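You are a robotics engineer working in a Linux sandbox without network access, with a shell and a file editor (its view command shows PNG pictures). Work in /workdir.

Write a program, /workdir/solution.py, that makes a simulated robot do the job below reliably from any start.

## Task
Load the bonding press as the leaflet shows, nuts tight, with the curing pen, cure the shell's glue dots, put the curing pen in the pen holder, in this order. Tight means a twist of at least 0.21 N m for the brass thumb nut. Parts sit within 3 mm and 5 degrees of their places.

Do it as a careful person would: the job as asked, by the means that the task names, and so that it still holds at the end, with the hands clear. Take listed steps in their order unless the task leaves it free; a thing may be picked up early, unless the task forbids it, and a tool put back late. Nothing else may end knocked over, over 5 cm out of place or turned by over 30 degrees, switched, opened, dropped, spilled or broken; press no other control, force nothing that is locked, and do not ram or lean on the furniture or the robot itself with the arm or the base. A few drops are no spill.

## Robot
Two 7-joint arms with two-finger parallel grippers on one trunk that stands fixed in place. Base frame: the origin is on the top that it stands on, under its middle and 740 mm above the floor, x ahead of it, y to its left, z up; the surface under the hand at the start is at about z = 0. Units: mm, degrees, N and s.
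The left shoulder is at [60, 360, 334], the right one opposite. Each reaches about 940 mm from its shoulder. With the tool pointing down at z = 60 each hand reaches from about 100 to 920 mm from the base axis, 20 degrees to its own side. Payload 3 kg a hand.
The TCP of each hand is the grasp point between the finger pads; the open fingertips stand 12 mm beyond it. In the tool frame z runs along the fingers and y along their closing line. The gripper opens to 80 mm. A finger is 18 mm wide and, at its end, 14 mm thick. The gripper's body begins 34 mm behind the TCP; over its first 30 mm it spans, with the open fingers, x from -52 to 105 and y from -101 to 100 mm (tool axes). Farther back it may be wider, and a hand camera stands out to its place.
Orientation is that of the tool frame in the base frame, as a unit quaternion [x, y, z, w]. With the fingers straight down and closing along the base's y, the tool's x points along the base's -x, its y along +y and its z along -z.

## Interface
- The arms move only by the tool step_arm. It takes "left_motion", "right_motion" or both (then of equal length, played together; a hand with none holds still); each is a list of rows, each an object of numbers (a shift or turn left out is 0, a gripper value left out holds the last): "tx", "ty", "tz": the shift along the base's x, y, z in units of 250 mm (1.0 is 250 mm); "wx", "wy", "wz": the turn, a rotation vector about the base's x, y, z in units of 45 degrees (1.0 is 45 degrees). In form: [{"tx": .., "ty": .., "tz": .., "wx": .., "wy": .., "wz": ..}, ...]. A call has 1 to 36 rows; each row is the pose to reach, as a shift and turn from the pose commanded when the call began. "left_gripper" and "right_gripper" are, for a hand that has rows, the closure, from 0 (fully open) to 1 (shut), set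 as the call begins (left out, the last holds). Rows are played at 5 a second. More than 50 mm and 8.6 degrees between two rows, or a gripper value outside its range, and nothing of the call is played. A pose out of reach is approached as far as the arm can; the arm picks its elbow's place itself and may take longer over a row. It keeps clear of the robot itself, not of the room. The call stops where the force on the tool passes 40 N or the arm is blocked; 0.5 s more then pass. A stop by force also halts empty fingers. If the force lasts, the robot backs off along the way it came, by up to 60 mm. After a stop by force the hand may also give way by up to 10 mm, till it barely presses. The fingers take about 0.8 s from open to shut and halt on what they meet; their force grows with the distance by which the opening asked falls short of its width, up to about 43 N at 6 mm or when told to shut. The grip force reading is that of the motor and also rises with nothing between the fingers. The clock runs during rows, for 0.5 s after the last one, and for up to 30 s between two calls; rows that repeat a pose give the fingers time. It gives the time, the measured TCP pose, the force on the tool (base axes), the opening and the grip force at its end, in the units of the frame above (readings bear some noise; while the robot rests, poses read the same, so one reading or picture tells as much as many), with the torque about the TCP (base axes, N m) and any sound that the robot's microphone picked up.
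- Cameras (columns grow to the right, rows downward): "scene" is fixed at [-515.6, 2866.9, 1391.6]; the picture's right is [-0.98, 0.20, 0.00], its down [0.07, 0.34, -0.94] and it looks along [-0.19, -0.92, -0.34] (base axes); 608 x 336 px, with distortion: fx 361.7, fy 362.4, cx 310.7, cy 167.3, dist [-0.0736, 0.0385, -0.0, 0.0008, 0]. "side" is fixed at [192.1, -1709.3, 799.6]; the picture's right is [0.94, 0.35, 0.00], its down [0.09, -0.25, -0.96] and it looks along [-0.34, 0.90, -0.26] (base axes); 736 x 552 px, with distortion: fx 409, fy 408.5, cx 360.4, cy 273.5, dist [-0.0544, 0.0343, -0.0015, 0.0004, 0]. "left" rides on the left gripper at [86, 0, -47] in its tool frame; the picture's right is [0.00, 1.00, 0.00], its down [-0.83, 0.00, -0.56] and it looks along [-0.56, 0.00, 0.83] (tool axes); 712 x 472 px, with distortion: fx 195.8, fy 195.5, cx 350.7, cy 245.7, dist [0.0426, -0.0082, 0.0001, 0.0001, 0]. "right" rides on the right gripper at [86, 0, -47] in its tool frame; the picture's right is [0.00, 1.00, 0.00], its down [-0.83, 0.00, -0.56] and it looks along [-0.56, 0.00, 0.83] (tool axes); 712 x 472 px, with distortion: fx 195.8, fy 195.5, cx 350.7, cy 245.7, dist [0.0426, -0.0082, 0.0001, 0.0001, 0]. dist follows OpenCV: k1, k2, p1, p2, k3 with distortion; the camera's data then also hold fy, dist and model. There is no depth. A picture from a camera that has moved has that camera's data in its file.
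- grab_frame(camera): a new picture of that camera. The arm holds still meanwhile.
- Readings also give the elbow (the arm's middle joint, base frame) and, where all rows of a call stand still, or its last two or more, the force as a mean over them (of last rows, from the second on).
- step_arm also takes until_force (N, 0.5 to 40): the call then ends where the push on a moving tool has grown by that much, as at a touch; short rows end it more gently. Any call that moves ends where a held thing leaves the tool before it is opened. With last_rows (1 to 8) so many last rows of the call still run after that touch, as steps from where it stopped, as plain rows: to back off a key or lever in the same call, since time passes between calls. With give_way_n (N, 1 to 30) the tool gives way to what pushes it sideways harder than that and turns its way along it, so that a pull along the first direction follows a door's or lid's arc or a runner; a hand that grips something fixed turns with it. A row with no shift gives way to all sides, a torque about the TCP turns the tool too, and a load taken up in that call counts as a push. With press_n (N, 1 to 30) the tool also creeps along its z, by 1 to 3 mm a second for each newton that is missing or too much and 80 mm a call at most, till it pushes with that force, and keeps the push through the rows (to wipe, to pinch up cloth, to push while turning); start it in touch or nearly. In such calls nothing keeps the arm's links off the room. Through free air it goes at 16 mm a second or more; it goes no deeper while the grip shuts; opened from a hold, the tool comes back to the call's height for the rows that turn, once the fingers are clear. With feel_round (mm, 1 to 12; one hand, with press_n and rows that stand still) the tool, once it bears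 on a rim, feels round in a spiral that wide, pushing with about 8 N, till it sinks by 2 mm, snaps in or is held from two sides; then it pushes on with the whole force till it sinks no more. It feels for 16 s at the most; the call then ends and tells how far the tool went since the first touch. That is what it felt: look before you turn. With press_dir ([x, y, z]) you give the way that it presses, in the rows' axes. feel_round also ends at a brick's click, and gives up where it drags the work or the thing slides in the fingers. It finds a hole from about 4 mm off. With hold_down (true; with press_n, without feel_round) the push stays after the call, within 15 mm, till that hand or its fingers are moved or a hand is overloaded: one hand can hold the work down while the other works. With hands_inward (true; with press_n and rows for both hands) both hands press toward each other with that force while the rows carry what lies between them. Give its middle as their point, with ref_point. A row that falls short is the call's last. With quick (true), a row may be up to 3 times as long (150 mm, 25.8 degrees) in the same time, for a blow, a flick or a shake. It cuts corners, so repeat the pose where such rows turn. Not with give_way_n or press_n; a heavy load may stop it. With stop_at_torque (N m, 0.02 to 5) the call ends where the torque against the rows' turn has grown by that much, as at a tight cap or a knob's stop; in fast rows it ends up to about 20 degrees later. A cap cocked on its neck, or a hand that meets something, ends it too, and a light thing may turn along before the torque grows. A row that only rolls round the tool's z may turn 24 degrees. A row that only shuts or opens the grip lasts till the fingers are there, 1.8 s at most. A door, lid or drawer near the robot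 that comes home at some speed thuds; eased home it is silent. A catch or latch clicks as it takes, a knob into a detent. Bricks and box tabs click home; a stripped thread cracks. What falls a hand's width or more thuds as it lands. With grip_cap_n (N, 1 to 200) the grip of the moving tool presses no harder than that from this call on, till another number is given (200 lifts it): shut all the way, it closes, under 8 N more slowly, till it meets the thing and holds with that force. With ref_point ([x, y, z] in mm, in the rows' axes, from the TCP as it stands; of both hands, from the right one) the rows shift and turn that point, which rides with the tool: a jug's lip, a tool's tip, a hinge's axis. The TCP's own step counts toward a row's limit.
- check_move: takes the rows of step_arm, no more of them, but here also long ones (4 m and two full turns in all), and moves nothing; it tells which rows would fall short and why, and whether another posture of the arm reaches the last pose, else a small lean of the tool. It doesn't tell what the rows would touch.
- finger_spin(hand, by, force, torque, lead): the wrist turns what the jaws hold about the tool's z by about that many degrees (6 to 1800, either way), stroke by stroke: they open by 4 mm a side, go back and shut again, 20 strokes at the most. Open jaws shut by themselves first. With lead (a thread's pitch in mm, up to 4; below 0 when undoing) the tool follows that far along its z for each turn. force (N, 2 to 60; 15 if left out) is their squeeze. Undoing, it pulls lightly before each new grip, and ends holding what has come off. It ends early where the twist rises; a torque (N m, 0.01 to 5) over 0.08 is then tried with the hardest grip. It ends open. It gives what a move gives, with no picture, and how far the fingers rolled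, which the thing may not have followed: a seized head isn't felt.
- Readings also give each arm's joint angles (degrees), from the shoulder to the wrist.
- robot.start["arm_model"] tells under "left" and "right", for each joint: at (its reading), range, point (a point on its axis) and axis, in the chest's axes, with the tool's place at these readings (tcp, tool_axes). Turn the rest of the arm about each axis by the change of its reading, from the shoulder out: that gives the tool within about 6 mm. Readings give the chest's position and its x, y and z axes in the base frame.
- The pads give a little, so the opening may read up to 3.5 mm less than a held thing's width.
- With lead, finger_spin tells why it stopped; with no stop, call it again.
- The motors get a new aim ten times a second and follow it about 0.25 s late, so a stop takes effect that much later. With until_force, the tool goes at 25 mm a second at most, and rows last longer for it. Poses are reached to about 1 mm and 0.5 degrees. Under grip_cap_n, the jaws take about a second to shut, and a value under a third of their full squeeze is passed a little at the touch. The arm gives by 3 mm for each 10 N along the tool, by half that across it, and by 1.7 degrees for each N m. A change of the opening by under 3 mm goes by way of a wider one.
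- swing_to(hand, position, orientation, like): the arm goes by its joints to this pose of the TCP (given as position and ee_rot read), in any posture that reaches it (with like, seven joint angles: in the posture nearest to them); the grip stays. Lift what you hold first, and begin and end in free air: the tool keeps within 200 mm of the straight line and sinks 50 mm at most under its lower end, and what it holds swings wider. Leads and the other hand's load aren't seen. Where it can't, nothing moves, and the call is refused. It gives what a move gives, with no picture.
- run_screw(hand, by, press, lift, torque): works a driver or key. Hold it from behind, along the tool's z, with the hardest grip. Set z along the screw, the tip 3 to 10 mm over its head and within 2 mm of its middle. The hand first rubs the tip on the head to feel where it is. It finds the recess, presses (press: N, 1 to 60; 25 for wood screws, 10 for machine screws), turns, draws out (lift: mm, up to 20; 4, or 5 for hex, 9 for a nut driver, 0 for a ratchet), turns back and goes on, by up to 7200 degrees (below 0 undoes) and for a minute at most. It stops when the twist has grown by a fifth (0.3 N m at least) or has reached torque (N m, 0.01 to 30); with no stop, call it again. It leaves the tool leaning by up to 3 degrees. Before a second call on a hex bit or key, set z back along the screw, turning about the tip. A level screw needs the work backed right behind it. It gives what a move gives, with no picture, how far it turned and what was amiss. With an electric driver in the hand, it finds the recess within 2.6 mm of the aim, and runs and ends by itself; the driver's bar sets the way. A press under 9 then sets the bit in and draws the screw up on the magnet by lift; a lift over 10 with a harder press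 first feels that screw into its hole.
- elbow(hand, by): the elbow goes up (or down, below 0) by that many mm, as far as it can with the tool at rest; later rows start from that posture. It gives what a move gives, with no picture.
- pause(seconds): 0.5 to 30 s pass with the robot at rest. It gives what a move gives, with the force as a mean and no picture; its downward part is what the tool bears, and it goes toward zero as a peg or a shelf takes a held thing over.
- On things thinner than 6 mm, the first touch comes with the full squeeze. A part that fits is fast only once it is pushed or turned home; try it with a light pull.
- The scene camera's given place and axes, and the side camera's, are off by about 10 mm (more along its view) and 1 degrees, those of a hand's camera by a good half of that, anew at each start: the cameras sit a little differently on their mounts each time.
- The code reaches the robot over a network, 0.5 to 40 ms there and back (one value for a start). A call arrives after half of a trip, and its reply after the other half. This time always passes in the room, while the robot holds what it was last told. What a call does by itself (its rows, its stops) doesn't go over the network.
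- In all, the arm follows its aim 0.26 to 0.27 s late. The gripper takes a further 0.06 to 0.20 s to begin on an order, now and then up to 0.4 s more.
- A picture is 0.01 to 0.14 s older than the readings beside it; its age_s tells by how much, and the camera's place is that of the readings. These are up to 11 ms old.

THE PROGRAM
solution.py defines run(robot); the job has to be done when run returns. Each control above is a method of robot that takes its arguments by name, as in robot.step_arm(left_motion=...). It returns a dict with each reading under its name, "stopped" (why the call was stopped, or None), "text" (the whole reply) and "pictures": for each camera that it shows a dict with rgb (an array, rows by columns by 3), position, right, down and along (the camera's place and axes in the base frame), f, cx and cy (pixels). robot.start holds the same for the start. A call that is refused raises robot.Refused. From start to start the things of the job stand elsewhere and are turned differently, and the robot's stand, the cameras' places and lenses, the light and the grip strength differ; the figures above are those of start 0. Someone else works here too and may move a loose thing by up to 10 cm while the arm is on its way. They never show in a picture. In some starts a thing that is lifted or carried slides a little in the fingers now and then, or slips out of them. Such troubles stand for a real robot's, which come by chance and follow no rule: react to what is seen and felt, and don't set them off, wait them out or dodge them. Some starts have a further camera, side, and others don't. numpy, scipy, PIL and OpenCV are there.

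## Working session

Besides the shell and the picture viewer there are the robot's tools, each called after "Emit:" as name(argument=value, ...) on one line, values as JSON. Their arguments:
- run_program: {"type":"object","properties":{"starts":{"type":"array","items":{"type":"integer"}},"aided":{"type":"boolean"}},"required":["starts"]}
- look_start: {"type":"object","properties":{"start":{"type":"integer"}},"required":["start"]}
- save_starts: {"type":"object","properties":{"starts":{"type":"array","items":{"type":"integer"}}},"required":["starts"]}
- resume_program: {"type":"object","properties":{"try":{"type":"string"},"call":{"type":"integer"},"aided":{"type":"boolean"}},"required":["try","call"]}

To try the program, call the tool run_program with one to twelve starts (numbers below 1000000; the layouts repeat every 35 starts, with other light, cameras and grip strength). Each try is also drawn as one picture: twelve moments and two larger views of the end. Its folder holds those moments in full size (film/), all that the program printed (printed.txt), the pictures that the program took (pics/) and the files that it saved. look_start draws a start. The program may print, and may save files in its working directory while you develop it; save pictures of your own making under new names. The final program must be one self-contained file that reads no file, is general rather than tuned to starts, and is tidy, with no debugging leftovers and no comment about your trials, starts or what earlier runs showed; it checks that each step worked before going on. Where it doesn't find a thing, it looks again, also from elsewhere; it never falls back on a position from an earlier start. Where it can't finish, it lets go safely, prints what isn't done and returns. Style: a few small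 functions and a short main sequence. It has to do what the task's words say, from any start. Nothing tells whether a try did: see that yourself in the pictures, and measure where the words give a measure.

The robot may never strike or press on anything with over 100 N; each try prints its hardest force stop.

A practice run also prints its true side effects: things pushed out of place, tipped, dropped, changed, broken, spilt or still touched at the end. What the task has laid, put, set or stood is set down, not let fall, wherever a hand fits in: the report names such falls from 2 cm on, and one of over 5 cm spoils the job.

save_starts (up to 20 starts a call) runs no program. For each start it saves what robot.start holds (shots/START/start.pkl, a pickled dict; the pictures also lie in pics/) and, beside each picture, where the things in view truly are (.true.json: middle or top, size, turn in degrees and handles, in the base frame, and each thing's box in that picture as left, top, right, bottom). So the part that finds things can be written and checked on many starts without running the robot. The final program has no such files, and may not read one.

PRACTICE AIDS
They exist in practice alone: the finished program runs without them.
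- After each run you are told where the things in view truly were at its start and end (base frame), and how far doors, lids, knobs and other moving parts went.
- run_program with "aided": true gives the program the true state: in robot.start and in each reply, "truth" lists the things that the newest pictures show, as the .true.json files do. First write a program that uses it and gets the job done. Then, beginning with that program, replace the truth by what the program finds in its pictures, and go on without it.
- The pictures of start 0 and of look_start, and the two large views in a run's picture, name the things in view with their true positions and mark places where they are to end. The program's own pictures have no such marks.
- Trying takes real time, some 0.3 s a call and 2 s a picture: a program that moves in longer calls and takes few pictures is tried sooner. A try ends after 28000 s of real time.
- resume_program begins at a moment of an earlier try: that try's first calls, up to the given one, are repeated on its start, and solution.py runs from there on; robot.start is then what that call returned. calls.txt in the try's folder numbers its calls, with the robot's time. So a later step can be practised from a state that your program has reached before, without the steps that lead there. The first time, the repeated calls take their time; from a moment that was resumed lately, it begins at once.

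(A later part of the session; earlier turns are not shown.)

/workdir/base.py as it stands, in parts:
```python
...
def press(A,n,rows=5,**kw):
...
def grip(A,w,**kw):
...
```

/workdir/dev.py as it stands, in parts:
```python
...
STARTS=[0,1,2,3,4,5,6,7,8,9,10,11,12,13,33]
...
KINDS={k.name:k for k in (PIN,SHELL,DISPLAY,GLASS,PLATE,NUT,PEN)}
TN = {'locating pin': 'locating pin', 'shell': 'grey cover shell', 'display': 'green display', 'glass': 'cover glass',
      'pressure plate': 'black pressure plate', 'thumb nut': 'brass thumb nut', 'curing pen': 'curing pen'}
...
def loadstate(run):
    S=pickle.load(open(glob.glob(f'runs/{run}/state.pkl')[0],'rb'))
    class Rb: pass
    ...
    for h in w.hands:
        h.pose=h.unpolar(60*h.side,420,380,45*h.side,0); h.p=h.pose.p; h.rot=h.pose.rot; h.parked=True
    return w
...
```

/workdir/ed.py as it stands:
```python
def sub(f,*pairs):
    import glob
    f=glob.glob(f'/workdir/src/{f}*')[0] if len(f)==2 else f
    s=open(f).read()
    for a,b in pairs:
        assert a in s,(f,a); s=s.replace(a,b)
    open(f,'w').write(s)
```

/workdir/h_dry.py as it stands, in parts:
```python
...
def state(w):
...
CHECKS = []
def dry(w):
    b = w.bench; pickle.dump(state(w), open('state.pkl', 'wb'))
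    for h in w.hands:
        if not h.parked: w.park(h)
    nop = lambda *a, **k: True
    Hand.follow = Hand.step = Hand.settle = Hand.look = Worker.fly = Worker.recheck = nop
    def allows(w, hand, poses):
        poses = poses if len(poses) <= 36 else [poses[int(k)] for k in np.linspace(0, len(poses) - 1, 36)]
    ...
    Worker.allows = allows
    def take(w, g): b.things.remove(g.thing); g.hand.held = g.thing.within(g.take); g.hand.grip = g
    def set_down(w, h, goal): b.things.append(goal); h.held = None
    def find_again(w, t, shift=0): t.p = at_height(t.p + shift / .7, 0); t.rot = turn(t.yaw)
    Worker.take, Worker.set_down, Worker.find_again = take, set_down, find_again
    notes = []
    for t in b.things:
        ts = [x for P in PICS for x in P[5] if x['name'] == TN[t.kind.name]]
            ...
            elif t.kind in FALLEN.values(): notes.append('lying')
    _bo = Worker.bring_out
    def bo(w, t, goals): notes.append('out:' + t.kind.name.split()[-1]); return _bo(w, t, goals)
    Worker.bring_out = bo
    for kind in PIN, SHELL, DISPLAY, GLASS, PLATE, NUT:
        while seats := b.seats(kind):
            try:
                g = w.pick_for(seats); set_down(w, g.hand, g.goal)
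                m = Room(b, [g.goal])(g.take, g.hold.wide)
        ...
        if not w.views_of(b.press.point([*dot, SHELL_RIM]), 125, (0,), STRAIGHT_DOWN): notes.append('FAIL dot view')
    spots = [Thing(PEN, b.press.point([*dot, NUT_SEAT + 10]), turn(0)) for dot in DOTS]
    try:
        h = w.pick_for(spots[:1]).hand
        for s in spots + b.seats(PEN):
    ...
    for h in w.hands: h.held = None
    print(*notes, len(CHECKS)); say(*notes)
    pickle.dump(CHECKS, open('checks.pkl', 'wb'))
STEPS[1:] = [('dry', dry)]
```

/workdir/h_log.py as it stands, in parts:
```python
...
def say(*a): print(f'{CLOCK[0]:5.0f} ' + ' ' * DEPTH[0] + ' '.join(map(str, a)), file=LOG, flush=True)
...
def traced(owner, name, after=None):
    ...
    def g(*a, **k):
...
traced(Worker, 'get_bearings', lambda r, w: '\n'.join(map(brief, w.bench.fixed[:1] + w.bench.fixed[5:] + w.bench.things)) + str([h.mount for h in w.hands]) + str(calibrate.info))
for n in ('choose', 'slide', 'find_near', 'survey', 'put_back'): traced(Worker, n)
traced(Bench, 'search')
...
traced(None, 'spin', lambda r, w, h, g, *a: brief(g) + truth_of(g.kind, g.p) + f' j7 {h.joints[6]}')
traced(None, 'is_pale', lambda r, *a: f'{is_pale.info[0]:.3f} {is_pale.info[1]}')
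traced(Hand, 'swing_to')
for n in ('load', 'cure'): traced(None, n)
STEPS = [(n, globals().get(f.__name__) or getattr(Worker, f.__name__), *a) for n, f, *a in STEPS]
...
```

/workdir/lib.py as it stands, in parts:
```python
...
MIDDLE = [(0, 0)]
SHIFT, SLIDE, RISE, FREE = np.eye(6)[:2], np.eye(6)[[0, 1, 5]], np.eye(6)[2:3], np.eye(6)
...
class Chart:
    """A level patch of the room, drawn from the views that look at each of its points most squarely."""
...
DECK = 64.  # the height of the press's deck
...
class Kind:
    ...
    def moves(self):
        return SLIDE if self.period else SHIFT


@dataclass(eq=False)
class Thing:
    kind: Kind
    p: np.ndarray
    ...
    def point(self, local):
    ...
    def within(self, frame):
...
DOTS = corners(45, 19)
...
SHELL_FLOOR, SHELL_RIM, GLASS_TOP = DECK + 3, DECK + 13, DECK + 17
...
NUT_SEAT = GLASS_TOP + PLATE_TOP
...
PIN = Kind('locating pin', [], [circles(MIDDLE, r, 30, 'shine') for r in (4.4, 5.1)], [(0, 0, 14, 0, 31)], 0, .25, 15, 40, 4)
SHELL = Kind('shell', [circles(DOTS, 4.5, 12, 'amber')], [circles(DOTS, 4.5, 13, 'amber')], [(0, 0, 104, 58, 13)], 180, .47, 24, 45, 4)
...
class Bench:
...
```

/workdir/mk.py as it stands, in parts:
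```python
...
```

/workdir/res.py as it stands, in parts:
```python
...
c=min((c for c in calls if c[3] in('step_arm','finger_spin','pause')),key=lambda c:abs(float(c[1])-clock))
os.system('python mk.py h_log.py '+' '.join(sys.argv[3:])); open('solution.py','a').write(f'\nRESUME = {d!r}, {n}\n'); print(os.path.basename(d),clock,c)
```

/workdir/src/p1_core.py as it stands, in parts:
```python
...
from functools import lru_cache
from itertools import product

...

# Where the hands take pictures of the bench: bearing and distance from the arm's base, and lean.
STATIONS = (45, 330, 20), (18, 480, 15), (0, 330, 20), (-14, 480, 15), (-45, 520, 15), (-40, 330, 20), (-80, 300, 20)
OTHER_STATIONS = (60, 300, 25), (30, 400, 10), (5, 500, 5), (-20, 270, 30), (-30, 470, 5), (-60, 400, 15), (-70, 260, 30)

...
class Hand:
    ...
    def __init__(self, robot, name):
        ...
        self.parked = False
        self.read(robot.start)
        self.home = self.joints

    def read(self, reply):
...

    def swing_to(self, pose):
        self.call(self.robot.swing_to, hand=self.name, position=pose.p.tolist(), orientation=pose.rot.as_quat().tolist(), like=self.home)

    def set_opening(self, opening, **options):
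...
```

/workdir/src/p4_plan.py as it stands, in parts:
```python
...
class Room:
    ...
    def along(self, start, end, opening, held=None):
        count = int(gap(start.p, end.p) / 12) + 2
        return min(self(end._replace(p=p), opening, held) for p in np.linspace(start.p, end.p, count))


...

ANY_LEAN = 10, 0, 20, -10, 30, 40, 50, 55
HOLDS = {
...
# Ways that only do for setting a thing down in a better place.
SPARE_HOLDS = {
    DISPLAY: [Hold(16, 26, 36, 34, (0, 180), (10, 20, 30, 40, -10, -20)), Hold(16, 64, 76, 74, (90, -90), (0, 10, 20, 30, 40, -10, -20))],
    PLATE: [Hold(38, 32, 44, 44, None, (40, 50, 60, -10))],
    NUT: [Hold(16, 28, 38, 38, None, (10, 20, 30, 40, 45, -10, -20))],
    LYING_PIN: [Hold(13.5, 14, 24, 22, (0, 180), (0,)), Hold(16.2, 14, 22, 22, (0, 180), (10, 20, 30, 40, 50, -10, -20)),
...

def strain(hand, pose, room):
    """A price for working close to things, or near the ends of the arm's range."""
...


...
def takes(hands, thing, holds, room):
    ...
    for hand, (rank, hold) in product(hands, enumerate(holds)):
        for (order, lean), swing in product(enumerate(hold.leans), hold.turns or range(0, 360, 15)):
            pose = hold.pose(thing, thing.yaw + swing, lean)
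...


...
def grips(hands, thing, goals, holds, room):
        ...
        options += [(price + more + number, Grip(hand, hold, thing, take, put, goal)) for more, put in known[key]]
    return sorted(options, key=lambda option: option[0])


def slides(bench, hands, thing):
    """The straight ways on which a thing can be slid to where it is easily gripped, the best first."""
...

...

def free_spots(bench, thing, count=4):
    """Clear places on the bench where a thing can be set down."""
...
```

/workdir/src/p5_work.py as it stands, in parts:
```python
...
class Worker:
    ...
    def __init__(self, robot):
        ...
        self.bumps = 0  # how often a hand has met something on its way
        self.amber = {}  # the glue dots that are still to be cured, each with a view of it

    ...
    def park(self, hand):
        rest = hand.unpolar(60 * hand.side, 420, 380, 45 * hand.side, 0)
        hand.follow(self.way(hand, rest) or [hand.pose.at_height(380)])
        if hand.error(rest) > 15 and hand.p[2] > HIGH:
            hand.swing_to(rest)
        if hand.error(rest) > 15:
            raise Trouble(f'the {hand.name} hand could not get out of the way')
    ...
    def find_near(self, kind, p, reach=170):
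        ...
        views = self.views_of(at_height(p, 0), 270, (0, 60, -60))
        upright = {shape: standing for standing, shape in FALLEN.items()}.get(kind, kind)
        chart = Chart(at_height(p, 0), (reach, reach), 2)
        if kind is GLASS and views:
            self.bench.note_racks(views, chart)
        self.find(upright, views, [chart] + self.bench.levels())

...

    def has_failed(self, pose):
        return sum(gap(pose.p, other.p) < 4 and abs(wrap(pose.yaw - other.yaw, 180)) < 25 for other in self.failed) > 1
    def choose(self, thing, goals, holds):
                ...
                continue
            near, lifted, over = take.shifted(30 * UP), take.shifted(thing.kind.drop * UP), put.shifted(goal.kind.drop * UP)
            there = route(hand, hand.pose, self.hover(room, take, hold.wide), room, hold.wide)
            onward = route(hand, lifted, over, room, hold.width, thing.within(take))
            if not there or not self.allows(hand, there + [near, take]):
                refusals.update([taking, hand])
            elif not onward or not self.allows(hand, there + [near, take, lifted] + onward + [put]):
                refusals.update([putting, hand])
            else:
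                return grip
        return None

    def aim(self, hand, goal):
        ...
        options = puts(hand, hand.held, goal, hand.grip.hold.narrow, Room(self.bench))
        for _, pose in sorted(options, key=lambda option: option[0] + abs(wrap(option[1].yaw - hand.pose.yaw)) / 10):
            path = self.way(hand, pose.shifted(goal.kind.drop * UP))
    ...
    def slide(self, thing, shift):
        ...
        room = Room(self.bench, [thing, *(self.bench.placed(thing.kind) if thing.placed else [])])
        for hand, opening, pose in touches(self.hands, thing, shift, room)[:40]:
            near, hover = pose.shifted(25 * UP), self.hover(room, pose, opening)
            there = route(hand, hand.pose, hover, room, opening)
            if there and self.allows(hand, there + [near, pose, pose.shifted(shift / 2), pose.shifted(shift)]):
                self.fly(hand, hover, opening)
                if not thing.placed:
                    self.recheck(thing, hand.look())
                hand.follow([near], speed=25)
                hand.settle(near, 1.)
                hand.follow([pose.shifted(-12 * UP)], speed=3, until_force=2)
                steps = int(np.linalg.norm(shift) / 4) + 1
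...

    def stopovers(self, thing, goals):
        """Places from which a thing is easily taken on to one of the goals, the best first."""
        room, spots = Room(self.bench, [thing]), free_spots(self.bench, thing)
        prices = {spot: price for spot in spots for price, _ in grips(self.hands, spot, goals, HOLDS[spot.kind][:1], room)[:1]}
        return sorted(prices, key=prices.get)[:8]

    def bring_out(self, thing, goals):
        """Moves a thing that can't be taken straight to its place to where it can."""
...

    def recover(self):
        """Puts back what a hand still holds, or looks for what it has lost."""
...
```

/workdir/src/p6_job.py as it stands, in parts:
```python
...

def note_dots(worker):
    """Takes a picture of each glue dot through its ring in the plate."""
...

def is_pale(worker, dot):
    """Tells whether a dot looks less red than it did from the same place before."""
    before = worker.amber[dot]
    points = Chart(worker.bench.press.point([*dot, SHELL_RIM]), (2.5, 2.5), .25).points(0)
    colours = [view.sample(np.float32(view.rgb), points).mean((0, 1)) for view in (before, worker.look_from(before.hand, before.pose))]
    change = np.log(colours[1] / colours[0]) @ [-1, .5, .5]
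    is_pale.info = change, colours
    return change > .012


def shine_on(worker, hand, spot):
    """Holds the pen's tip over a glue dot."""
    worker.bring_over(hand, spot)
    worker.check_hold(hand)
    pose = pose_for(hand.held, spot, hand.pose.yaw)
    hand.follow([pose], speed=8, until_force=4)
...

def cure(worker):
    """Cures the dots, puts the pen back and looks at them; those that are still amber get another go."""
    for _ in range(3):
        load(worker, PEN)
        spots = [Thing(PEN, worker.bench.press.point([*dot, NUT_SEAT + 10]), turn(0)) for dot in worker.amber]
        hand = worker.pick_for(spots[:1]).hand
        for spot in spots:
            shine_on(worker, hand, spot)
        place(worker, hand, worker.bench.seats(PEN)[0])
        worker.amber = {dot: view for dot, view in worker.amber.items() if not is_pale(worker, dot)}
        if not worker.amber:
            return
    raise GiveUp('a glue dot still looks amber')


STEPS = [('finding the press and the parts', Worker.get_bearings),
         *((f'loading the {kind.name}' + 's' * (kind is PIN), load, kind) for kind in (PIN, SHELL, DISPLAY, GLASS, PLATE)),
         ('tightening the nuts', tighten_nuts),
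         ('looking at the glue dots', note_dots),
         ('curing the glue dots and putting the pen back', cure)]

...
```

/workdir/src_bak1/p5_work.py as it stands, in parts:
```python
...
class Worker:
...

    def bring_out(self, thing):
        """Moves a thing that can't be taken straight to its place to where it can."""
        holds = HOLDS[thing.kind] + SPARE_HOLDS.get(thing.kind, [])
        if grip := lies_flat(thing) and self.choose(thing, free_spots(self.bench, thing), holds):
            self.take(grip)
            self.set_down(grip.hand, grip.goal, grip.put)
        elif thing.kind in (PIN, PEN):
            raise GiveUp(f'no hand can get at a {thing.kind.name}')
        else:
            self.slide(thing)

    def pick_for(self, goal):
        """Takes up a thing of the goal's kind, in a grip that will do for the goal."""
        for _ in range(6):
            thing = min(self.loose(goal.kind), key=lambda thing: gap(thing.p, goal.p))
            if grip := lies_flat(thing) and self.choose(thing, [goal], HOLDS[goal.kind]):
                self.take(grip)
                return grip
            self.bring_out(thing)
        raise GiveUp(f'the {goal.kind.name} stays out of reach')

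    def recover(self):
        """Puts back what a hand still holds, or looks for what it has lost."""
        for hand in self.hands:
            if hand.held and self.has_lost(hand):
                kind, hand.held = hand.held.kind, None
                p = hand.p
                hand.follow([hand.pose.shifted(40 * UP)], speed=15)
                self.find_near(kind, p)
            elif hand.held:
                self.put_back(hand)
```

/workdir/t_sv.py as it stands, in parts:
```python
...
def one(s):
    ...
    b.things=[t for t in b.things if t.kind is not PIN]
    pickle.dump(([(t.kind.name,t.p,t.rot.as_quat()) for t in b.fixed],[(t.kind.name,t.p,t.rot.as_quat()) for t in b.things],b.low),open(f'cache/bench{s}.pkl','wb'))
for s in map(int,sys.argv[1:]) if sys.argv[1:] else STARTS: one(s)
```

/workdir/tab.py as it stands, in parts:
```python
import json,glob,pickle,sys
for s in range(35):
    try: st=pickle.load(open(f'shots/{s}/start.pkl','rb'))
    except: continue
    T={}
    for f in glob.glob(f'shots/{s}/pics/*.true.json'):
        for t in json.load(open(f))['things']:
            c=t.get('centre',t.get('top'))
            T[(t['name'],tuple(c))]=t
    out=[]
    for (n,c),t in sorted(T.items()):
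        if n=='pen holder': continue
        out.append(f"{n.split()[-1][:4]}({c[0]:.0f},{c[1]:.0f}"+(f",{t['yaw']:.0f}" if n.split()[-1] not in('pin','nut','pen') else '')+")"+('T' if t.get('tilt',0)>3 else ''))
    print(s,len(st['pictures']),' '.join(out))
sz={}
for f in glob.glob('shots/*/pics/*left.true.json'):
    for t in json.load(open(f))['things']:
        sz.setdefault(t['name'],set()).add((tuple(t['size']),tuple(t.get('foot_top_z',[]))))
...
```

```bash
cd /workdir && python -u - <<'E'
from ed import sub
sub('p1',("""        self.read(robot.start)
        self.home = self.joints
""","""        self.read(robot.start)
"""),
("""    def swing_to(self, pose):
        self.call(self.robot.swing_to, hand=self.name, position=pose.p.tolist(), orientation=pose.rot.as_quat().tolist(), like=self.home)
""","""    def swing_to(self, pose, joints):
        self.call(self.robot.swing_to, hand=self.name, position=pose.p.tolist(), orientation=pose.rot.as_quat().tolist(), like=joints)
"""),
("""OTHER_STATIONS =""","""AT_REST = [25, 0, -85, 111, 0, 69, 0]  # joint angles that turn the shoulder's bulge out of the other arm's way
OTHER_STATIONS ="""))
s=open('src/p1_core.py').read()
l="AT_REST = [25, 0, -85, 111, 0, 69, 0]  # joint angles that turn the shoulder's bulge out of the other arm's way\n"
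s=s.replace(l,'').replace("\n# Where the hands take pictures", l+"\n# Where the hands take pictures"); open('src/p1_core.py','w').write(s)
sub('p4',("""        return min(self(end._replace(p=p), opening, held) for p in np.linspace(start.p, end.p, count))
""","""        least = self.MARGINS[-1]
        for p in np.linspace(start.p, end.p, count):
            if (least := min(least, self(end._replace(p=p), opening, held))) < 0:
                break
        return least
"""),
("ANY_LEAN = 10, 0, 20, -10, 30, 40, 50, 55","ANY_LEAN = 10, 0, 20, -10, 30, -20, 40, 50, 55"),
("""SPARE_HOLDS = {
""","""SPARE_HOLDS = {
    PIN: [Hold(29, 14, 21, 21, None, (*range(-30, 66, 10), 65), ahead) for ahead in (0, 6, -5)],
    SHELL: [Hold(16, 58, 66, 65, (0, 180), (-20, 50, *ANY_LEAN[:7]), ahead) for ahead in (0, 25, -25)],
"""),
("""    DISPLAY: [Hold(16, 26, 36, 34, (0, 180), (10, 20, 30, 40, -10, -20)), Hold(16, 64, 76, 74, (90, -90), (0, 10, 20, 30, 40, -10, -20))],
""","""    DISPLAY: [Hold(16, 26, 36, 34, (0, 180), ANY_LEAN[:8], ahead) for ahead in (0, 22, -22)]
    + [Hold(16, 64, 76, 74, (90, -90), ANY_LEAN[:8])],
"""),
("hold.turns or range(0, 360, 15)","hold.turns or range(0, 360, 10)"))
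s=open('src/p4_plan.py').read()
a=s.index('def slides('); b=s.index('def free_spots')
s=s[:a]+'''def all_holds(kind):
    return HOLDS.get(kind, []) + SPARE_HOLDS.get(kind, [])


def slides(bench, hands, thing):
    """The straight ways on which a thing can be slid to where it can be gripped, each with some of those grips, the best first."""
    room, outline, options = Room(bench, [thing]), thing.point(thing_points(thing.kind)), []
    holds, downhill = HOLDS[thing.kind][:1] + SPARE_HOLDS.get(thing.kind, [])[:1], at_height(thing.rot.apply(UP), 0)
    for way in map(heading, range(0, 360, 15)):
        start = least = room.maps[1][bench.cells(outline)].sum()
        for length in range(10, 280, 10):
            touching = room.maps[1][bench.cells(outline + length * way)].sum()
            if touching > least + start / 10 or not bench.on_top(thing.p + length * way):
                break
            least = min(least, touching)
            moved = Thing(thing.kind, at_height(thing.p + length * way, 0), turn(thing.yaw))
            if length % 30 == 0 and touching == 0 and (ways := by_price(takes(hands, moved, holds, room))):
                options.append((length + 5 * ways[0][0] - 250 * way @ downhill, (length + 10) * way, ways[:6]))
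                if ways[0][0] < 12:
                    break
    return [option[1:] for option in by_price(options)]


def touches(hands, thing, shift, room):
    """The poses in which the fingertips can bear on a thing all the way, as (hand, opening, pose), the best first."""
    top = thing.kind.solids[0][4]
    local = thing.rot.inv().apply(shift / np.linalg.norm(shift))
    spots = {PLATE: [(x, 0) for x in (35, -35, 75, -75)], SHELL: [(x, 0) for x in (0, 45, -45)],
             DISPLAY: [(x, 0) for x in (0, 22, -22)], GLASS: [(local[0] * 15, local[1] * 10)]}.get(thing.kind, MIDDLE)
    opening, options = 30 * (thing.kind is GLASS), []
    for hand, (rank, spot), lean, swing in product(hands, enumerate(spots), (0, 15, 30, -15, 45, 55),
                                                   (90, -90) if opening else range(0, 360, 15)):
        pose = Pose(thing.point([*spot, 3 if thing.kind is SHELL and not rank else top]), thing.yaw + swing, lean)
        pose = pose.shifted(pose.rot.apply([9 * np.sign(lean), 0, -12]))
        if has_reach(hand, pose) and has_reach(hand, pose.shifted(shift)) and (margin := room(pose.shifted(2 * UP), opening)) >= 0:
            options.append((strain(hand, pose, margin) + abs(lean) / 3 + 3 * bool(rank) + 5 * hand.parked, hand, pose))
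    return ((hand, opening, pose) for _, hand, pose in by_price(options)
            if room.along(pose.shifted(2 * UP), pose.shifted(2 * UP + shift), opening) >= 0)


def in_the_way(bench, hands, thing):
    """The loose things without which there would be more ways to take a thing, the worst first."""
    def count(*without):
        return len(list(takes(hands, thing, all_holds(thing.kind), Room(bench, [thing, *without]))))

    now = count()
    gains = {other: count(other) - now for other in bench.things if other is not thing and not other.placed and gap(other.p, thing.p) < 250}
    return sorted((other for other in gains if gains[other] > 0), key=gains.get, reverse=True)


'''+s[b:]
s=s.replace("    return sorted(options, key=lambda option: option[0])\n","    return by_price(options)\n")
s=s.replace('''def strain(hand''','''def by_price(options):
    return sorted(options, key=lambda option: option[0])


def strain(hand''')
open('src/p4_plan.py','w').write(s)
sub('p1',("from itertools import product","from itertools import islice, product"))
sub('p5',("""        rest = hand.unpolar(60 * hand.side, 420, 380, 45 * hand.side, 0)
        hand.follow(self.way(hand, rest) or [hand.pose.at_height(380)])
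        if hand.error(rest) > 15 and hand.p[2] > HIGH:
            hand.swing_to(rest)
""","""        rest = hand.unpolar(60 * hand.side, 560, 380, 45 * hand.side, 0)
        hand.follow(self.way(hand, rest) or [hand.pose.at_height(380)])
        if hand.p[2] > HIGH:
            hand.swing_to(rest, AT_REST)
"""),
("""    def has_failed(self, pose):""","""    def way_in(self, hand, pose, opening, room, onward=()):
        \"\"\"The way down to a pose if the robot says that it can go there, and on from there; else None.\"\"\"
        there = route(hand, hand.pose, self.hover(room, pose, opening), room, opening)
        there = there and there + [pose.shifted(30 * UP), pose]
        return there if there and self.allows(hand, there + list(onward)) else None

    def has_failed(self, pose):"""),
("""            near, lifted, over = take.shifted(30 * UP), take.shifted(thing.kind.drop * UP), put.shifted(goal.kind.drop * UP)
            there = route(hand, hand.pose, self.hover(room, take, hold.wide), room, hold.wide)
            onward = route(hand, lifted, over, room, hold.width, thing.within(take))
            if not there or not self.allows(hand, there + [near, take]):
                refusals.update([taking, hand])
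            elif not onward or not self.allows(hand, there + [near, take, lifted] + onward + [put]):
                refusals.update([putting, hand])
            else:
                return grip
""","""            if not (there := self.way_in(hand, take, hold.wide, room)):
                refusals.update([taking, hand])
                continue
            lifted, over = take.shifted(thing.kind.drop * UP), put.shifted(goal.kind.drop * UP)
            onward = route(hand, lifted, over, room, hold.width, thing.within(take))
            if onward and self.allows(hand, there + [lifted] + onward + [put]):
                return grip
            refusals.update([putting, hand])
"""),
("""        for hand, opening, pose in touches(self.hands, thing, shift, room)[:40]:
            near, hover = pose.shifted(25 * UP), self.hover(room, pose, opening)
            there = route(hand, hand.pose, hover, room, opening)
            if there and self.allows(hand, there + [near, pose, pose.shifted(shift / 2), pose.shifted(shift)]):
                self.fly(hand, hover, opening)
                if not thing.placed:
                    self.recheck(thing, hand.look())
                hand.follow([near], speed=25)
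                hand.settle(near, 1.)
""","""        for hand, opening, pose in islice(touches(self.hands, thing, shift, room), 25):
            if self.way_in(hand, pose, opening, room, [pose.shifted(shift / 2), pose.shifted(shift)]):
                self.fly(hand, self.hover(room, pose, opening), opening)
                if not thing.placed:
                    self.recheck(thing, hand.look())
                hand.follow([pose.shifted(30 * UP), pose.shifted(22 * UP)], speed=25)
                hand.settle(pose.shifted(22 * UP), 1.)
"""))
s=open('src/p5_work.py').read()
a=s.index('    def bring_out('); b=s.index('    def recover(')
s=s[:a]+'''    def bring_out(self, thing):
        """Moves a thing to where it is more easily taken; False where no hand can."""
        if grip := lies_flat(thing) and self.choose(thing, self.stopovers(thing), all_holds(thing.kind)):
            self.take(grip)
            self.set_down(grip.hand, grip.goal)
            return True
        if thing.kind not in FALLEN and thing.p[2] < DECK / 2:
            room = Room(self.bench, [thing])
            for shift, ways in slides(self.bench, self.hands, thing)[:40]:
                if any(self.way_in(hand, pose, hold.wide, room) for _, hand, hold, pose in ways) and self.slide(thing, shift):
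                    self.find_again(thing, shift * .7)
                    return True
        return False

    def pick_for(self, goals):
        """Takes up a thing of the goals' kind, in a grip that will do for one of them."""
        kind = goals[0].kind
        for _ in range(8):
            for thing in sorted(self.loose(kind), key=lambda thing: (thing.kind is kind, gap(thing.p, self.bench.press.p))):
                if grip := lies_flat(thing) and self.choose(thing, goals, HOLDS[thing.kind]):
                    self.take(grip)
                    return grip
                if self.bring_out(thing):
                    break
            else:
                if not any(map(self.bring_out, in_the_way(self.bench, self.hands, thing))):
                    break
        raise GiveUp(f'no hand can get at the {kind.name}')

'''+s[b:]
s=s.replace('''    def stopovers(self, thing, goals):
        """Places from which a thing is easily taken on to one of the goals, the best first."""
        room, spots = Room(self.bench, [thing]), free_spots(self.bench, thing)
''','''    def stopovers(self, thing):
        """Places from which a thing is easily taken on to its seat, the best first."""
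        room, spots, goals = Room(self.bench, [thing]), free_spots(self.bench, thing), self.bench.seats(thing.kind.upright)
''')
s=s.replace("""        upright = {shape: standing for standing, shape in FALLEN.items()}.get(kind, kind)
""","").replace("self.find(upright, views,","self.find(kind.upright, views,")
s=s.replace("""        for _, pose in sorted(options, key=lambda option: option[0] + abs""","""        for _, pose in sorted(options, key=lambda option: option[0] + abs""")
open('src/p5_work.py','w').write(s)
sub('p3',("""        return SLIDE if self.period else SHIFT
""","""        return SLIDE if self.period else SHIFT

    @property
    def upright(self):
        return {fallen: standing for standing, fallen in FALLEN.items()}.get(self, self)
"""))
s=open('src/p6_job.py').read()
a=s.index('def note_dots('); b=s.index('def shine_on(')
s=s[:a]+'''def is_pale(worker, dot):
    """Tells whether a glue dot, seen through its ring in the plate, looks less red than at the first look."""
    p = worker.bench.press.point([*dot, SHELL_RIM])
    if not (before := worker.amber[dot]):
        if not (views := worker.views_of(p, 125, (0,), STRAIGHT_DOWN)):
            raise Trouble('a glue dot is not in sight')
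        worker.amber[dot] = views[0]
        return False
    points = Chart(p, (2.5, 2.5), .25).points(0)
    colours = [view.sample(np.float32(view.rgb), points).mean((0, 1)) for view in (before, worker.look_from(before.hand, before.pose))]
    is_pale.info = np.log(colours[1] / colours[0]) @ [-1, .5, .5], colours
    return np.log(colours[1] / colours[0]) @ [-1, .5, .5] > .02


'''+s[b:]
a=s.index('def cure('); b=s.index('STEPS =')
s=s[:a]+'''def cure(worker):
    """Cures the dots that are still amber and puts the pen back, till all of them are pale."""
    for _ in range(4):
        load(worker, PEN)
        for dot in list(worker.amber):
            if is_pale(worker, dot):
                del worker.amber[dot]
        if not worker.amber:
            return
        spots = [Thing(PEN, worker.bench.press.point([*dot, NUT_SEAT + 10]), turn(0)) for dot in worker.amber]
        spots.sort(key=lambda spot: -abs(spot.p[1]) + spot.p[0])  # the one next to an arm's base decides the grip
        hand = worker.pick_for(spots[:1]).hand
        for spot in spots:
            shine_on(worker, hand, spot)
        place(worker, hand, worker.bench.seats(PEN)[0])
    raise GiveUp('a glue dot still looks amber')


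'''+s[b:]
s=s.replace("         ('looking at the glue dots', note_dots),\n","")
open('src/p6_job.py','w').write(s)
sub('p5',("self.amber = {}  # the glue dots that are still to be cured, each with a view of it","self.amber = dict.fromkeys(DOTS)  # the glue dots that are still to be cured, each with the first view of it"))
sub('h_log.py',("traced(None, 'is_pale', lambda r, *a: f'{is_pale.info[0]:.3f} {is_pale.info[1]}')","is_pale.info = 0, ''\ntraced(None, 'is_pale', lambda r, *a: f'{is_pale.info[0]:.3f} {is_pale.info[1]}')"),
("traced(Hand, 'swing_to')\n",""),("('choose', 'slide',","('choose', 'bring_out', 'slide',"))
E
ls cache | head -30; python - <<'E'
import pickle
d=pickle.load(open('/workdir/cache/bench0.pkl','rb')); print([x[0] for x in d[0]],[x[0] for x in d[1]],d[2].shape)
E
```

```text
bench0.pkl
bench1.pkl
bench10.pkl
bench11.pkl
bench13.pkl
bench2.pkl
bench3.pkl
bench33.pkl
bench4.pkl
bench5.pkl
bench6.pkl
bench7.pkl
bench8.pkl
bench9.pkl
lay0.pkl
lay1.pkl
lay10.pkl
lay11.pkl
lay13.pkl
lay2.pkl
lay3.pkl
lay33.pkl
lay4.pkl
lay5.pkl
lay6.pkl
lay7.pkl
lay8.pkl
lay9.pkl
['press', 'trunk', 'wall', 'arm base', 'arm base', 'leaflet', 'card', 'pen holder'] ['curing pen', 'pressure plate', 'shell', 'display', 'thumb nut', 'thumb nut', 'glass'] (561, 1001)
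```

```bash
cd /workdir && mkdir -p states && python -u - <<'E'
from ed import sub
s=open('h_dry.py').read()
s=s.replace("""def dry(w):
    b = w.bench; pickle.dump(state(w), open('state.pkl', 'wb'))
    for h in w.hands:
        if not h.parked: w.park(h)
""","""def dry(w):
    pickle.dump(state(w), open('state.pkl', 'wb')); prepare(w); plan_all(w)
NOTES = []
def prepare(w):
    for h in w.hands:
        if not h.parked: w.park(h)
""")
s=s.replace("def take(w, g): b.things","def take(w, g): w.bench.things").replace("def set_down(w, h, goal): b.things","def set_down(w, h, goal): w.bench.things")
s=s.replace("""    notes = []
""","""    _bo = Worker.bring_out
    def bo(w, t):
        p = t.p; r = _bo(w, t); NOTES.append(('no:' if not r else 'slide:' if t in w.bench.things else 'out:') + t.kind.name.split()[-1] + (str(round(gap(p, t.p))) if r and t in w.bench.things else '')); return r
    Worker.bring_out = bo
def plan_all(w):
    b = w.bench; notes = NOTES; notes.clear(); CHECKS.clear(); t0 = time.process_time()
""")
s=s.replace("""    _bo = Worker.bring_out
    def bo(w, t, goals): notes.append('out:' + t.kind.name.split()[-1]); return _bo(w, t, goals)
    Worker.bring_out = bo
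""","")
s=s.replace("set_down(w, g.hand, g.goal)","w.set_down(g.hand, g.goal)")
s=s.replace("for dot in DOTS]\n    try:","for dot in DOTS]\n    spots.sort(key=lambda spot: -abs(spot.p[1]) + spot.p[0])\n    try:")
s=s.replace("print(*notes, len(CHECKS)); say(*notes)\n    pickle.dump(CHECKS, open('checks.pkl', 'wb'))","print(getattr(w, 'tag', ''), *notes, len(CHECKS), f'{time.process_time() - t0:.0f}s', flush=True); say(*notes)\n    pickle.dump(CHECKS, open(f\"checks{getattr(w, 'tag', '')}.pkl\", 'wb'))")
open('h_dry.py','w').write(s)
open('h_multi.py','w').write('''
import json
def multi(w):
    prepare(w); K = {k.name: k for k in globals().values() if isinstance(k, Kind)}
    mk = lambda f: Thing(K[f[0]], f[1], Rot.from_quat(f[2]), f[3], placed=f[4])
    import os
    for s in json.load(open('/workdir/states/todo.json')):
        try: os.mkdir(f'/workdir/states/lock{s}')
        except FileExistsError: continue
        S = pickle.load(open(f'/workdir/states/{s}.pkl', 'rb')); say('LAYOUT', s)
        b = w.bench = Bench(mk(S['fixed'][0]), w.hands); b.fixed = [mk(f) for f in S['fixed']]; b.things = [mk(f) for f in S['things']]
        b.low = np.float32(cv2.imdecode(S['low'], 0)); b.pen_home = mk(S['pen']); w.tag = s
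        plan_all(w)
def up(w):
    for h in w.hands: h.follow([h.pose.at_height(380)])
STEPS[:] = [('up', up), ('multi', multi)]
''')
from dev import *
import shutil
for f in glob.glob('runs/03[01]*/state.pkl'): shutil.copy(f,'states/'+f.split('start')[1].split('/')[0]+'.pkl')
S0=pickle.load(open('states/4.pkl','rb'))
for s in STARTS:
    if os.path.exists(f'states/{s}.pkl'): continue
    F,Th,low=pickle.load(open(f'cache/bench{s}.pkl','rb')); T=pickle.load(open(glob.glob(f'runs/01[67]_start{s}/log.pkl')[0],'rb'))[1]
    things=[(*t,.5,t[0]=='curing pen') for t in Th]+[('locating pin',at_height(t['centre'],0),np.array([0,0,0,1.]),.9,False) for t in T if t['name']=='locating pin']
    print(s,len(things),end='; ')
    pickle.dump(dict(S0,fixed=[(*f,.5,False) for f in F],things=things,low=cv2.imencode('.png',np.uint8(low))[1],pen=things[0]),open(f'states/{s}.pkl','wb'))
E
sed -i "s#S=pickle.load(open(glob.glob(f'runs/{run}/state.pkl')\[0\],'rb'))#S=pickle.load(open(f'states/{run}.pkl','rb'))#; s/h.unpolar(60\*h.side,420/h.unpolar(60*h.side,560/" dev.py; python mk.py h_log.py h_dry.py && python -c "import solution"; rm -f log.txt
```

```text
0 11; 1 11; 2 11; 3 11; 5 11; 6 11; 7 11; 8 11; 9 11; 10 11; 11 11; 13 11; 33 11; 
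```

Emit:
run_program(starts=[12,14,17,27,28,29,30,31,34], aided=true)

```text
start 12: the program ran to its end; ended at 148 s after 99 calls; force stops 0; side effects: none; picture: runs/035_start12/film.png
truly, at the start (base frame, mm): locating pin middle [478.0, 369.0, 16.0], turned 22.0 degrees; locating pin middle [257.0, 491.0, 16.0], turned -51.0 degrees; locating pin middle [359.0, 63.0, 16.0], turned 5.0 degrees; locating pin middle [264.0, 535.0, 16.0], turned -173.0 degrees; grey cover shell middle [336.0, 268.0, 7.0], turned -63.0 degrees; green display middle [405.0, 556.0, 5.0], turned 116.0 degrees; cover glass middle [341.0, 414.0, 2.0], turned -79.0 degrees; black pressure plate middle [191.0, -136.0, 23.0], turned 124.0 degrees; brass thumb nut middle [141.0, 19.0, 7.0], turned 59.0 degrees; brass thumb nut middle [349.0, -42.0, 7.0], turned 176.0 degrees; curing pen middle [340.0, -220.0, 67.0], turned -90.0 degrees; pen holder top [340.0, -220.0, 6.0], turned -90.0 degrees; leaflet middle [547.0, 129.0, 133.0], turned -90.0 degrees
truly, at the end (base frame, mm): locating pin middle [478.0, 369.0, 16.0], turned 22.0 degrees; locating pin middle [257.0, 491.0, 16.0], turned -51.0 degrees; locating pin middle [359.0, 63.0, 16.0], turned 5.0 degrees; locating pin middle [264.0, 535.0, 16.0], turned -173.0 degrees; grey cover shell middle [336.0, 268.0, 7.0], turned -63.0 degrees; green display middle [405.0, 556.0, 5.0], turned 116.0 degrees; cover glass middle [341.0, 414.0, 2.0], turned -79.0 degrees; black pressure plate middle [191.0, -136.0, 23.0], turned 124.0 degrees; brass thumb nut middle [141.0, 19.0, 7.0], turned 59.0 degrees; brass thumb nut middle [349.0, -42.0, 7.0], turned 176.0 degrees; curing pen middle [340.0, -220.0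, 67.0], turned -90.0 degrees; pen holder top [340.0, -220.0, 6.0], turned -90.0 degrees; green valve middle [335.0, -920.0, 24.0], turned -90.0 degrees; blue valve middle [335.0, -975.0, 24.0], turned -90.0 degrees; throttle plate middle [240.0, -920.0, 6.0], turned -90.0 degrees; throttle plate middle [240.0, -975.0, 6.0], turned -90.0 degrees
 no:shell FAIL <shell [335.5 266.6   0. ] y116.4 s0.79 m0.72> out:display slide:glass100 out:glass FAIL pen aim 36 19s

start 14: the program ran to its end; ended at 159 s after 120 calls; force stops 0; side effects: none; picture: runs/035_start14/film.png
truly, at the start (base frame, mm): locating pin middle [417.0, 117.0, 16.0], turned 18.0 degrees; locating pin middle [460.0, 133.0, 16.0], turned -57.0 degrees; grey cover shell middle [375.0, 345.0, 7.0], turned -2.0 degrees; green display middle [444.0, 17.0, 5.0], turned 61.0 degrees; cover glass middle [362.0, 260.0, 2.0], turned -105.0 degrees; black pressure plate middle [293.0, -261.0, 23.0], turned 151.0 degrees; brass thumb nut middle [490.0, -164.0, 7.0], turned -10.0 degrees; brass thumb nut middle [460.0, -312.0, 7.0], turned -50.0 degrees; curing pen middle [390.0, -420.0, 67.0], turned -90.0 degrees; pen holder top [390.0, -420.0, 6.0], turned -90.0 degrees; leaflet middle [643.0, -80.0, 133.0], turned -92.0 degrees
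truly, at the end (base frame, mm): locating pin middle [164.0, 266.0, 16.0], turned 154.0 degrees; locating pin middle [417.0, 117.0, 16.0], turned 18.0 degrees; locating pin middle [220.0, 113.0, 16.0], turned 70.0 degrees; grey cover shell middle [375.0, 345.0, 7.0], turned -2.0 degrees; green display middle [444.0, 17.0, 5.0], turned 61.0 degrees; cover glass middle [362.0, 260.0, 2.0], turned -105.0 degrees; black pressure plate middle [293.0, -261.0, 23.0], turned 151.0 degrees; brass thumb nut middle [490.0, -164.0, 7.0], turned -10.0 degrees; brass thumb nut middle [460.0, -312.0, 7.0], turned -50.0 degrees; curing pen middle [390.0, -420.0, 67.0], turned -90.0 degrees; pen holder top [390.0, -420.0, 6.0], turned -90.0 degrees
 slide:shell40 57 25s

start 17: the program ran to its end; ended at 224 s after 150 calls; force stops 0; side effects: none; picture: runs/035_start17/film.png
truly, at the start (base frame, mm): locating pin middle [541.0, 298.0, 16.0], turned 152.0 degrees; locating pin middle [385.0, -60.0, 16.0], turned -152.0 degrees; grey cover shell middle [354.0, 315.0, 7.0], turned -31.0 degrees; green display middle [178.0, 106.0, 5.0], turned -39.0 degrees; cover glass middle [356.0, 133.0, 2.0], turned -82.0 degrees; black pressure plate middle [410.0, -246.0, 23.0], turned -71.0 degrees; brass thumb nut middle [462.0, 5.0, 7.0], turned -62.0 degrees; brass thumb nut middle [473.0, -388.0, 7.0], turned 90.0 degrees; curing pen middle [390.0, -420.0, 67.0], turned -90.0 degrees; pen holder top [390.0, -420.0, 6.0], turned -90.0 degrees; leaflet middle [642.0, -35.0, 133.0], turned -96.0 degrees
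truly, at the end (base frame, mm): locating pin middle [96.0, 210.0, 16.0], turned 109.0 degrees; locating pin middle [541.0, 298.0, 16.0], turned 152.0 degrees; locating pin middle [156.0, -28.0, 16.0], turned -69.0 degrees; locating pin middle [385.0, -60.0, 16.0], turned -152.0 degrees; grey cover shell middle [354.0, 315.0, 7.0], turned -31.0 degrees; green display middle [178.0, 106.0, 5.0], turned -39.0 degrees; cover glass middle [356.0, 133.0, 2.0], turned -82.0 degrees; black pressure plate middle [410.0, -246.0, 23.0], turned -71.0 degrees; curing pen middle [390.0, -420.0, 67.0], turned -90.0 degrees; pen holder top [390.0, -420.0, 6.0], turned -90.0 degrees
 out:display 57 13s

start 27: the program ran to its end; ended at 155 s after 100 calls; force stops 0; side effects: none; picture: runs/035_start27/film.png
truly, at the start (base frame, mm): locating pin middle [443.0, -171.0, 16.0], turned 163.0 degrees; locating pin middle [435.0, 46.0, 16.0], turned 34.0 degrees; locating pin middle [502.0, -12.0, 16.0], turned -118.0 degrees; grey cover shell middle [399.0, 400.0, 7.0], turned 61.0 degrees; green display middle [464.0, -105.0, 5.0], turned -2.0 degrees; cover glass middle [410.0, 173.0, 4.0], turned -67.0 degrees; black pressure plate middle [223.0, -464.0, 23.0], turned 6.0 degrees; brass thumb nut middle [454.0, -299.0, 7.0], turned -75.0 degrees; curing pen middle [390.0, -420.0, 67.0], turned -90.0 degrees; pen holder top [390.0, -420.0, 6.0], turned -90.0 degrees; leaflet middle [642.0, -55.0, 133.0], turned -93.0 degrees
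truly, at the end (base frame, mm): locating pin middle [159.0, -50.0, 16.0], turned -92.0 degrees; locating pin middle [443.0, -171.0, 16.0], turned 163.0 degrees; locating pin middle [435.0, 46.0, 16.0], turned 34.0 degrees; locating pin middle [502.0, -12.0, 16.0], turned -118.0 degrees; grey cover shell middle [399.0, 400.0, 7.0], turned 61.0 degrees; green display middle [464.0, -105.0, 5.0], turned -2.0 degrees; cover glass middle [410.0, 173.0, 4.0], turned -67.0 degrees; black pressure plate middle [223.0, -464.0, 23.0], turned 6.0 degrees; brass thumb nut middle [233.0, -244.0, 7.0], turned 70.0 degrees; brass thumb nut middle [454.0, -299.0, 7.0], turned -75.0 degrees; curing pen middle [390.0, -420.0, 67.0], turned -90.0 degrees; pen holder top [390.0, -420.0, 6.0], turned -90.0 degrees
 slide:glass70 out:plate 37 24s

start 28: the program ran to its end; ended at 145 s after 100 calls; force stops 0; side effects: none; picture: runs/035_start28/film.png
truly, at the start (base frame, mm): locating pin middle [510.0, 310.0, 16.0], turned -4.0 degrees; locating pin middle [425.0, 71.0, 16.0], turned 125.0 degrees; locating pin middle [465.0, 501.0, 16.0], turned 78.0 degrees; grey cover shell middle [372.0, 543.0, 7.0], turned 159.0 degrees; green display middle [90.0, 97.0, 5.0], turned 114.0 degrees; cover glass middle [382.0, 379.0, 2.0], turned -86.0 degrees; black pressure plate middle [399.0, -83.0, 23.0], turned 115.0 degrees; brass thumb nut middle [291.0, -105.0, 7.0], turned -106.0 degrees; brass thumb nut middle [475.0, 120.0, 7.0], turned 168.0 degrees; curing pen middle [390.0, -270.0, 67.0], turned -90.0 degrees; pen holder top [390.0, -270.0, 6.0], turned -90.0 degrees; leaflet middle [646.0, 85.0, 133.0], turned -89.0 degrees
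truly, at the end (base frame, mm): locating pin middle [510.0, 310.0, 16.0], turned -4.0 degrees; locating pin middle [249.0, 460.0, 16.0], turned 103.0 degrees; locating pin middle [425.0, 71.0, 16.0], turned 125.0 degrees; locating pin middle [465.0, 501.0, 16.0], turned 78.0 degrees; grey cover shell middle [372.0, 543.0, 7.0], turned 159.0 degrees; green display middle [90.0, 97.0, 5.0], turned 114.0 degrees; cover glass middle [382.0, 379.0, 2.0], turned -86.0 degrees; black pressure plate middle [399.0, -83.0, 23.0], turned 115.0 degrees; brass thumb nut middle [291.0, -105.0, 7.0], turned -106.0 degrees; brass thumb nut middle [475.0, 120.0, 7.0], turned 168.0 degrees; curing pen middle [390.0, -270.0, 67.0], turned -90.0 degrees; pen holder top [390.0, -270.0, 6.0], turned -90.0 degrees; green valve middle [385.0, -970.0, 24.0], turned -90.0 degrees; throttle plate middle [290.0, -970.0, 6.0], turned -90.0 degrees; blue valve middle [385.0, -1025.0, 24.0], turned -90.0 degrees; throttle plate middle [290.0, -1025.0, 6.0], turned -90.0 degrees
 out:display 37 16s

start 29: the program ran to its end; ended at 162 s after 103 calls; force stops 0; side effects: none; picture: runs/035_start29/film.png
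truly, at the start (base frame, mm): locating pin middle [400.0, -63.0, 16.0], turned 173.0 degrees; locating pin middle [528.0, 4.0, 16.0], turned 89.0 degrees; locating pin middle [160.0, -16.0, 16.0], turned 169.0 degrees; grey cover shell middle [116.0, 124.0, 7.0], turned -169.0 degrees; green display middle [335.0, 319.0, 5.0], turned -179.0 degrees; cover glass middle [461.0, 106.0, 16.0], turned -101.0 degrees; black pressure plate middle [214.0, -415.0, 23.0], turned 37.0 degrees; brass thumb nut middle [427.0, -387.0, 7.0], turned -30.0 degrees; brass thumb nut middle [363.0, -638.0, 7.0], turned -116.0 degrees; curing pen middle [390.0, -520.0, 67.0], turned -90.0 degrees; pen holder top [390.0, -520.0, 6.0], turned -90.0 degrees; leaflet middle [659.0, -190.0, 133.0], turned -92.0 degrees
truly, at the end (base frame, mm): locating pin middle [400.0, -63.0, 16.0], turned 173.0 degrees; locating pin middle [106.0, -62.0, 16.0], turned -80.0 degrees; locating pin middle [160.0, -16.0, 16.0], turned 169.0 degrees; grey cover shell middle [116.0, 124.0, 7.0], turned -169.0 degrees; green display middle [335.0, 319.0, 5.0], turned -179.0 degrees; cover glass middle [461.0, 106.0, 16.0], turned -101.0 degrees; black pressure plate middle [214.0, -415.0, 23.0], turned 37.0 degrees; brass thumb nut middle [427.0, -387.0, 7.0], turned -30.0 degrees; brass thumb nut middle [363.0, -638.0, 7.0], turned -116.0 degrees; curing pen middle [390.0, -520.0, 67.0], turned -90.0 degrees; pen holder top [390.0, -520.0, 6.0], turned -90.0 degrees
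 out:display out:plate out:nut 39 27s

start 30: the program ran to its end; ended at 163 s after 102 calls; force stops 0; side effects: none; picture: runs/035_start30/film.png
truly, at the start (base frame, mm): locating pin middle [470.0, 40.0, 16.0], turned -72.0 degrees; locating pin middle [489.0, -308.0, 16.0], turned 49.0 degrees; grey cover shell middle [186.0, 242.0, 7.0], turned -54.0 degrees; green display middle [467.0, -20.0, 5.0], turned 42.0 degrees; cover glass middle [552.0, 115.0, 2.0], turned -96.0 degrees; black pressure plate middle [231.0, -371.0, 23.0], turned 121.0 degrees; brass thumb nut middle [376.0, -321.0, 7.0], turned 1.0 degrees; brass thumb nut middle [227.0, -615.0, 7.0], turned -172.0 degrees; curing pen middle [390.0, -520.0, 67.0], turned -90.0 degrees; pen holder top [390.0, -520.0, 6.0], turned -90.0 degrees; leaflet middle [645.0, -174.0, 133.0], turned -91.0 degrees
truly, at the end (base frame, mm): locating pin middle [470.0, 40.0, 16.0], turned -72.0 degrees; locating pin middle [180.0, -62.0, 16.0], turned 109.0 degrees; locating pin middle [348.0, 259.0, 16.0], turned 164.0 degrees; locating pin middle [489.0, -308.0, 16.0], turned 49.0 degrees; grey cover shell middle [186.0, 242.0, 7.0], turned -54.0 degrees; green display middle [467.0, -20.0, 5.0], turned 42.0 degrees; cover glass middle [552.0, 115.0, 2.0], turned -96.0 degrees; black pressure plate middle [231.0, -371.0, 23.0], turned 121.0 degrees; brass thumb nut middle [376.0, -321.0, 7.0], turned 1.0 degrees; brass thumb nut middle [227.0, -615.0, 7.0], turned -172.0 degrees; curing pen middle [390.0, -520.0, 67.0], turned -90.0 degrees; pen holder top [390.0, -520.0, 6.0], turned -90.0 degrees
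 out:shell out:plate out:nut 39 30s

start 31: the program ran to its end; ended at 161 s after 102 calls; force stops 0; side effects: none; picture: runs/035_start31/film.png
truly, at the start (base frame, mm): locating pin middle [446.0, 114.0, 16.0], turned 14.0 degrees; locating pin middle [620.0, 323.0, 16.0], turned -62.0 degrees; locating pin middle [493.0, 124.0, 16.0], turned 15.0 degrees; locating pin middle [520.0, -54.0, 16.0], turned 8.0 degrees; grey cover shell middle [371.0, 489.0, 7.0], turned -73.0 degrees; green display middle [325.0, 394.0, 5.0], turned 6.0 degrees; cover glass middle [417.0, 306.0, 4.0], turned -70.0 degrees; black pressure plate middle [238.0, -160.0, 23.0], turned 127.0 degrees; brass thumb nut middle [411.0, 38.0, 7.0], turned -150.0 degrees; brass thumb nut middle [397.0, 177.0, 7.0], turned 15.0 degrees; curing pen middle [390.0, -270.0, 67.0], turned -90.0 degrees; pen holder top [390.0, -270.0, 6.0], turned -90.0 degrees; leaflet middle [653.0, 73.0, 133.0], turned -87.0 degrees
truly, at the end (base frame, mm): locating pin middle [446.0, 114.0, 16.0], turned 14.0 degrees; locating pin middle [620.0, 323.0, 16.0], turned -62.0 degrees; locating pin middle [493.0, 124.0, 16.0], turned 15.0 degrees; locating pin middle [520.0, -54.0, 16.0], turned 8.0 degrees; grey cover shell middle [371.0, 489.0, 7.0], turned -73.0 degrees; green display middle [325.0, 394.0, 5.0], turned 6.0 degrees; cover glass middle [417.0, 306.0, 4.0], turned -70.0 degrees; black pressure plate middle [238.0, -160.0, 23.0], turned 127.0 degrees; brass thumb nut middle [411.0, 38.0, 7.0], turned -150.0 degrees; brass thumb nut middle [397.0, 177.0, 7.0], turned 15.0 degrees; curing pen middle [390.0, -270.0, 67.0], turned -90.0 degrees; pen holder top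 [390.0, -270.0, 6.0], turned -90.0 degrees; green valve middle [385.0, -970.0, 24.0], turned -90.0 degrees; throttle plate middle [290.0, -970.0, 6.0], turned -90.0 degrees; blue valve middle [385.0, -1025.0, 24.0], turned -90.0 degrees; throttle plate middle [290.0, -1025.0, 6.0], turned -90.0 degrees
 out:pin out:display slide:glass40 39 29s

start 34: the program ran to its end; ended at 154 s after 102 calls; force stops 0; side effects: none; picture: runs/035_start34/film.png
truly, at the start (base frame, mm): locating pin middle [433.0, 195.0, 16.0], turned 97.0 degrees; locating pin middle [323.0, 338.0, 16.0], turned -135.0 degrees; locating pin middle [396.0, -134.0, 16.0], turned 133.0 degrees; grey cover shell middle [399.0, 474.0, 7.0], turned 18.0 degrees; green display middle [432.0, 75.0, 5.0], turned 96.0 degrees; cover glass middle [432.0, 338.0, 14.0], turned -95.0 degrees; black pressure plate middle [195.0, -251.0, 23.0], turned -69.0 degrees; brass thumb nut middle [284.0, -116.0, 7.0], turned -74.0 degrees; brass thumb nut middle [296.0, -170.0, 7.0], turned 140.0 degrees; curing pen middle [390.0, -320.0, 67.0], turned -90.0 degrees; pen holder top [390.0, -320.0, 6.0], turned -90.0 degrees; leaflet middle [650.0, 87.0, 133.0], turned -88.0 degrees
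truly, at the end (base frame, mm): locating pin middle [433.0, 195.0, 16.0], turned 97.0 degrees; locating pin middle [197.0, 67.0, 16.0], turned 39.0 degrees; locating pin middle [323.0, 338.0, 16.0], turned -135.0 degrees; locating pin middle [396.0, -134.0, 16.0], turned 133.0 degrees; grey cover shell middle [399.0, 474.0, 7.0], turned 18.0 degrees; green display middle [432.0, 75.0, 5.0], turned 96.0 degrees; cover glass middle [432.0, 338.0, 14.0], turned -95.0 degrees; black pressure plate middle [195.0, -251.0, 23.0], turned -69.0 degrees; brass thumb nut middle [284.0, -116.0, 7.0], turned -74.0 degrees; brass thumb nut middle [296.0, -170.0, 7.0], turned 140.0 degrees; curing pen middle [390.0, -320.0, 67.0], turned -90.0 degrees; pen holder top [390.0, -320.0, 6.0], turned -90.0 degrees; green valve middle [385.0, -1020.0, 24.0], turned -90.0 degrees; throttle plate middle [290.0, -1020.0, 6.0], turned -90.0 degrees; blue valve middle [385.0, -1075.0, 24.0], turned -90.0 degrees; throttle plate middle [290.0, -1075.0, 6.0], turned -90.0 degrees
 out:display slide:glass70 slide:glass40 39 21s
```

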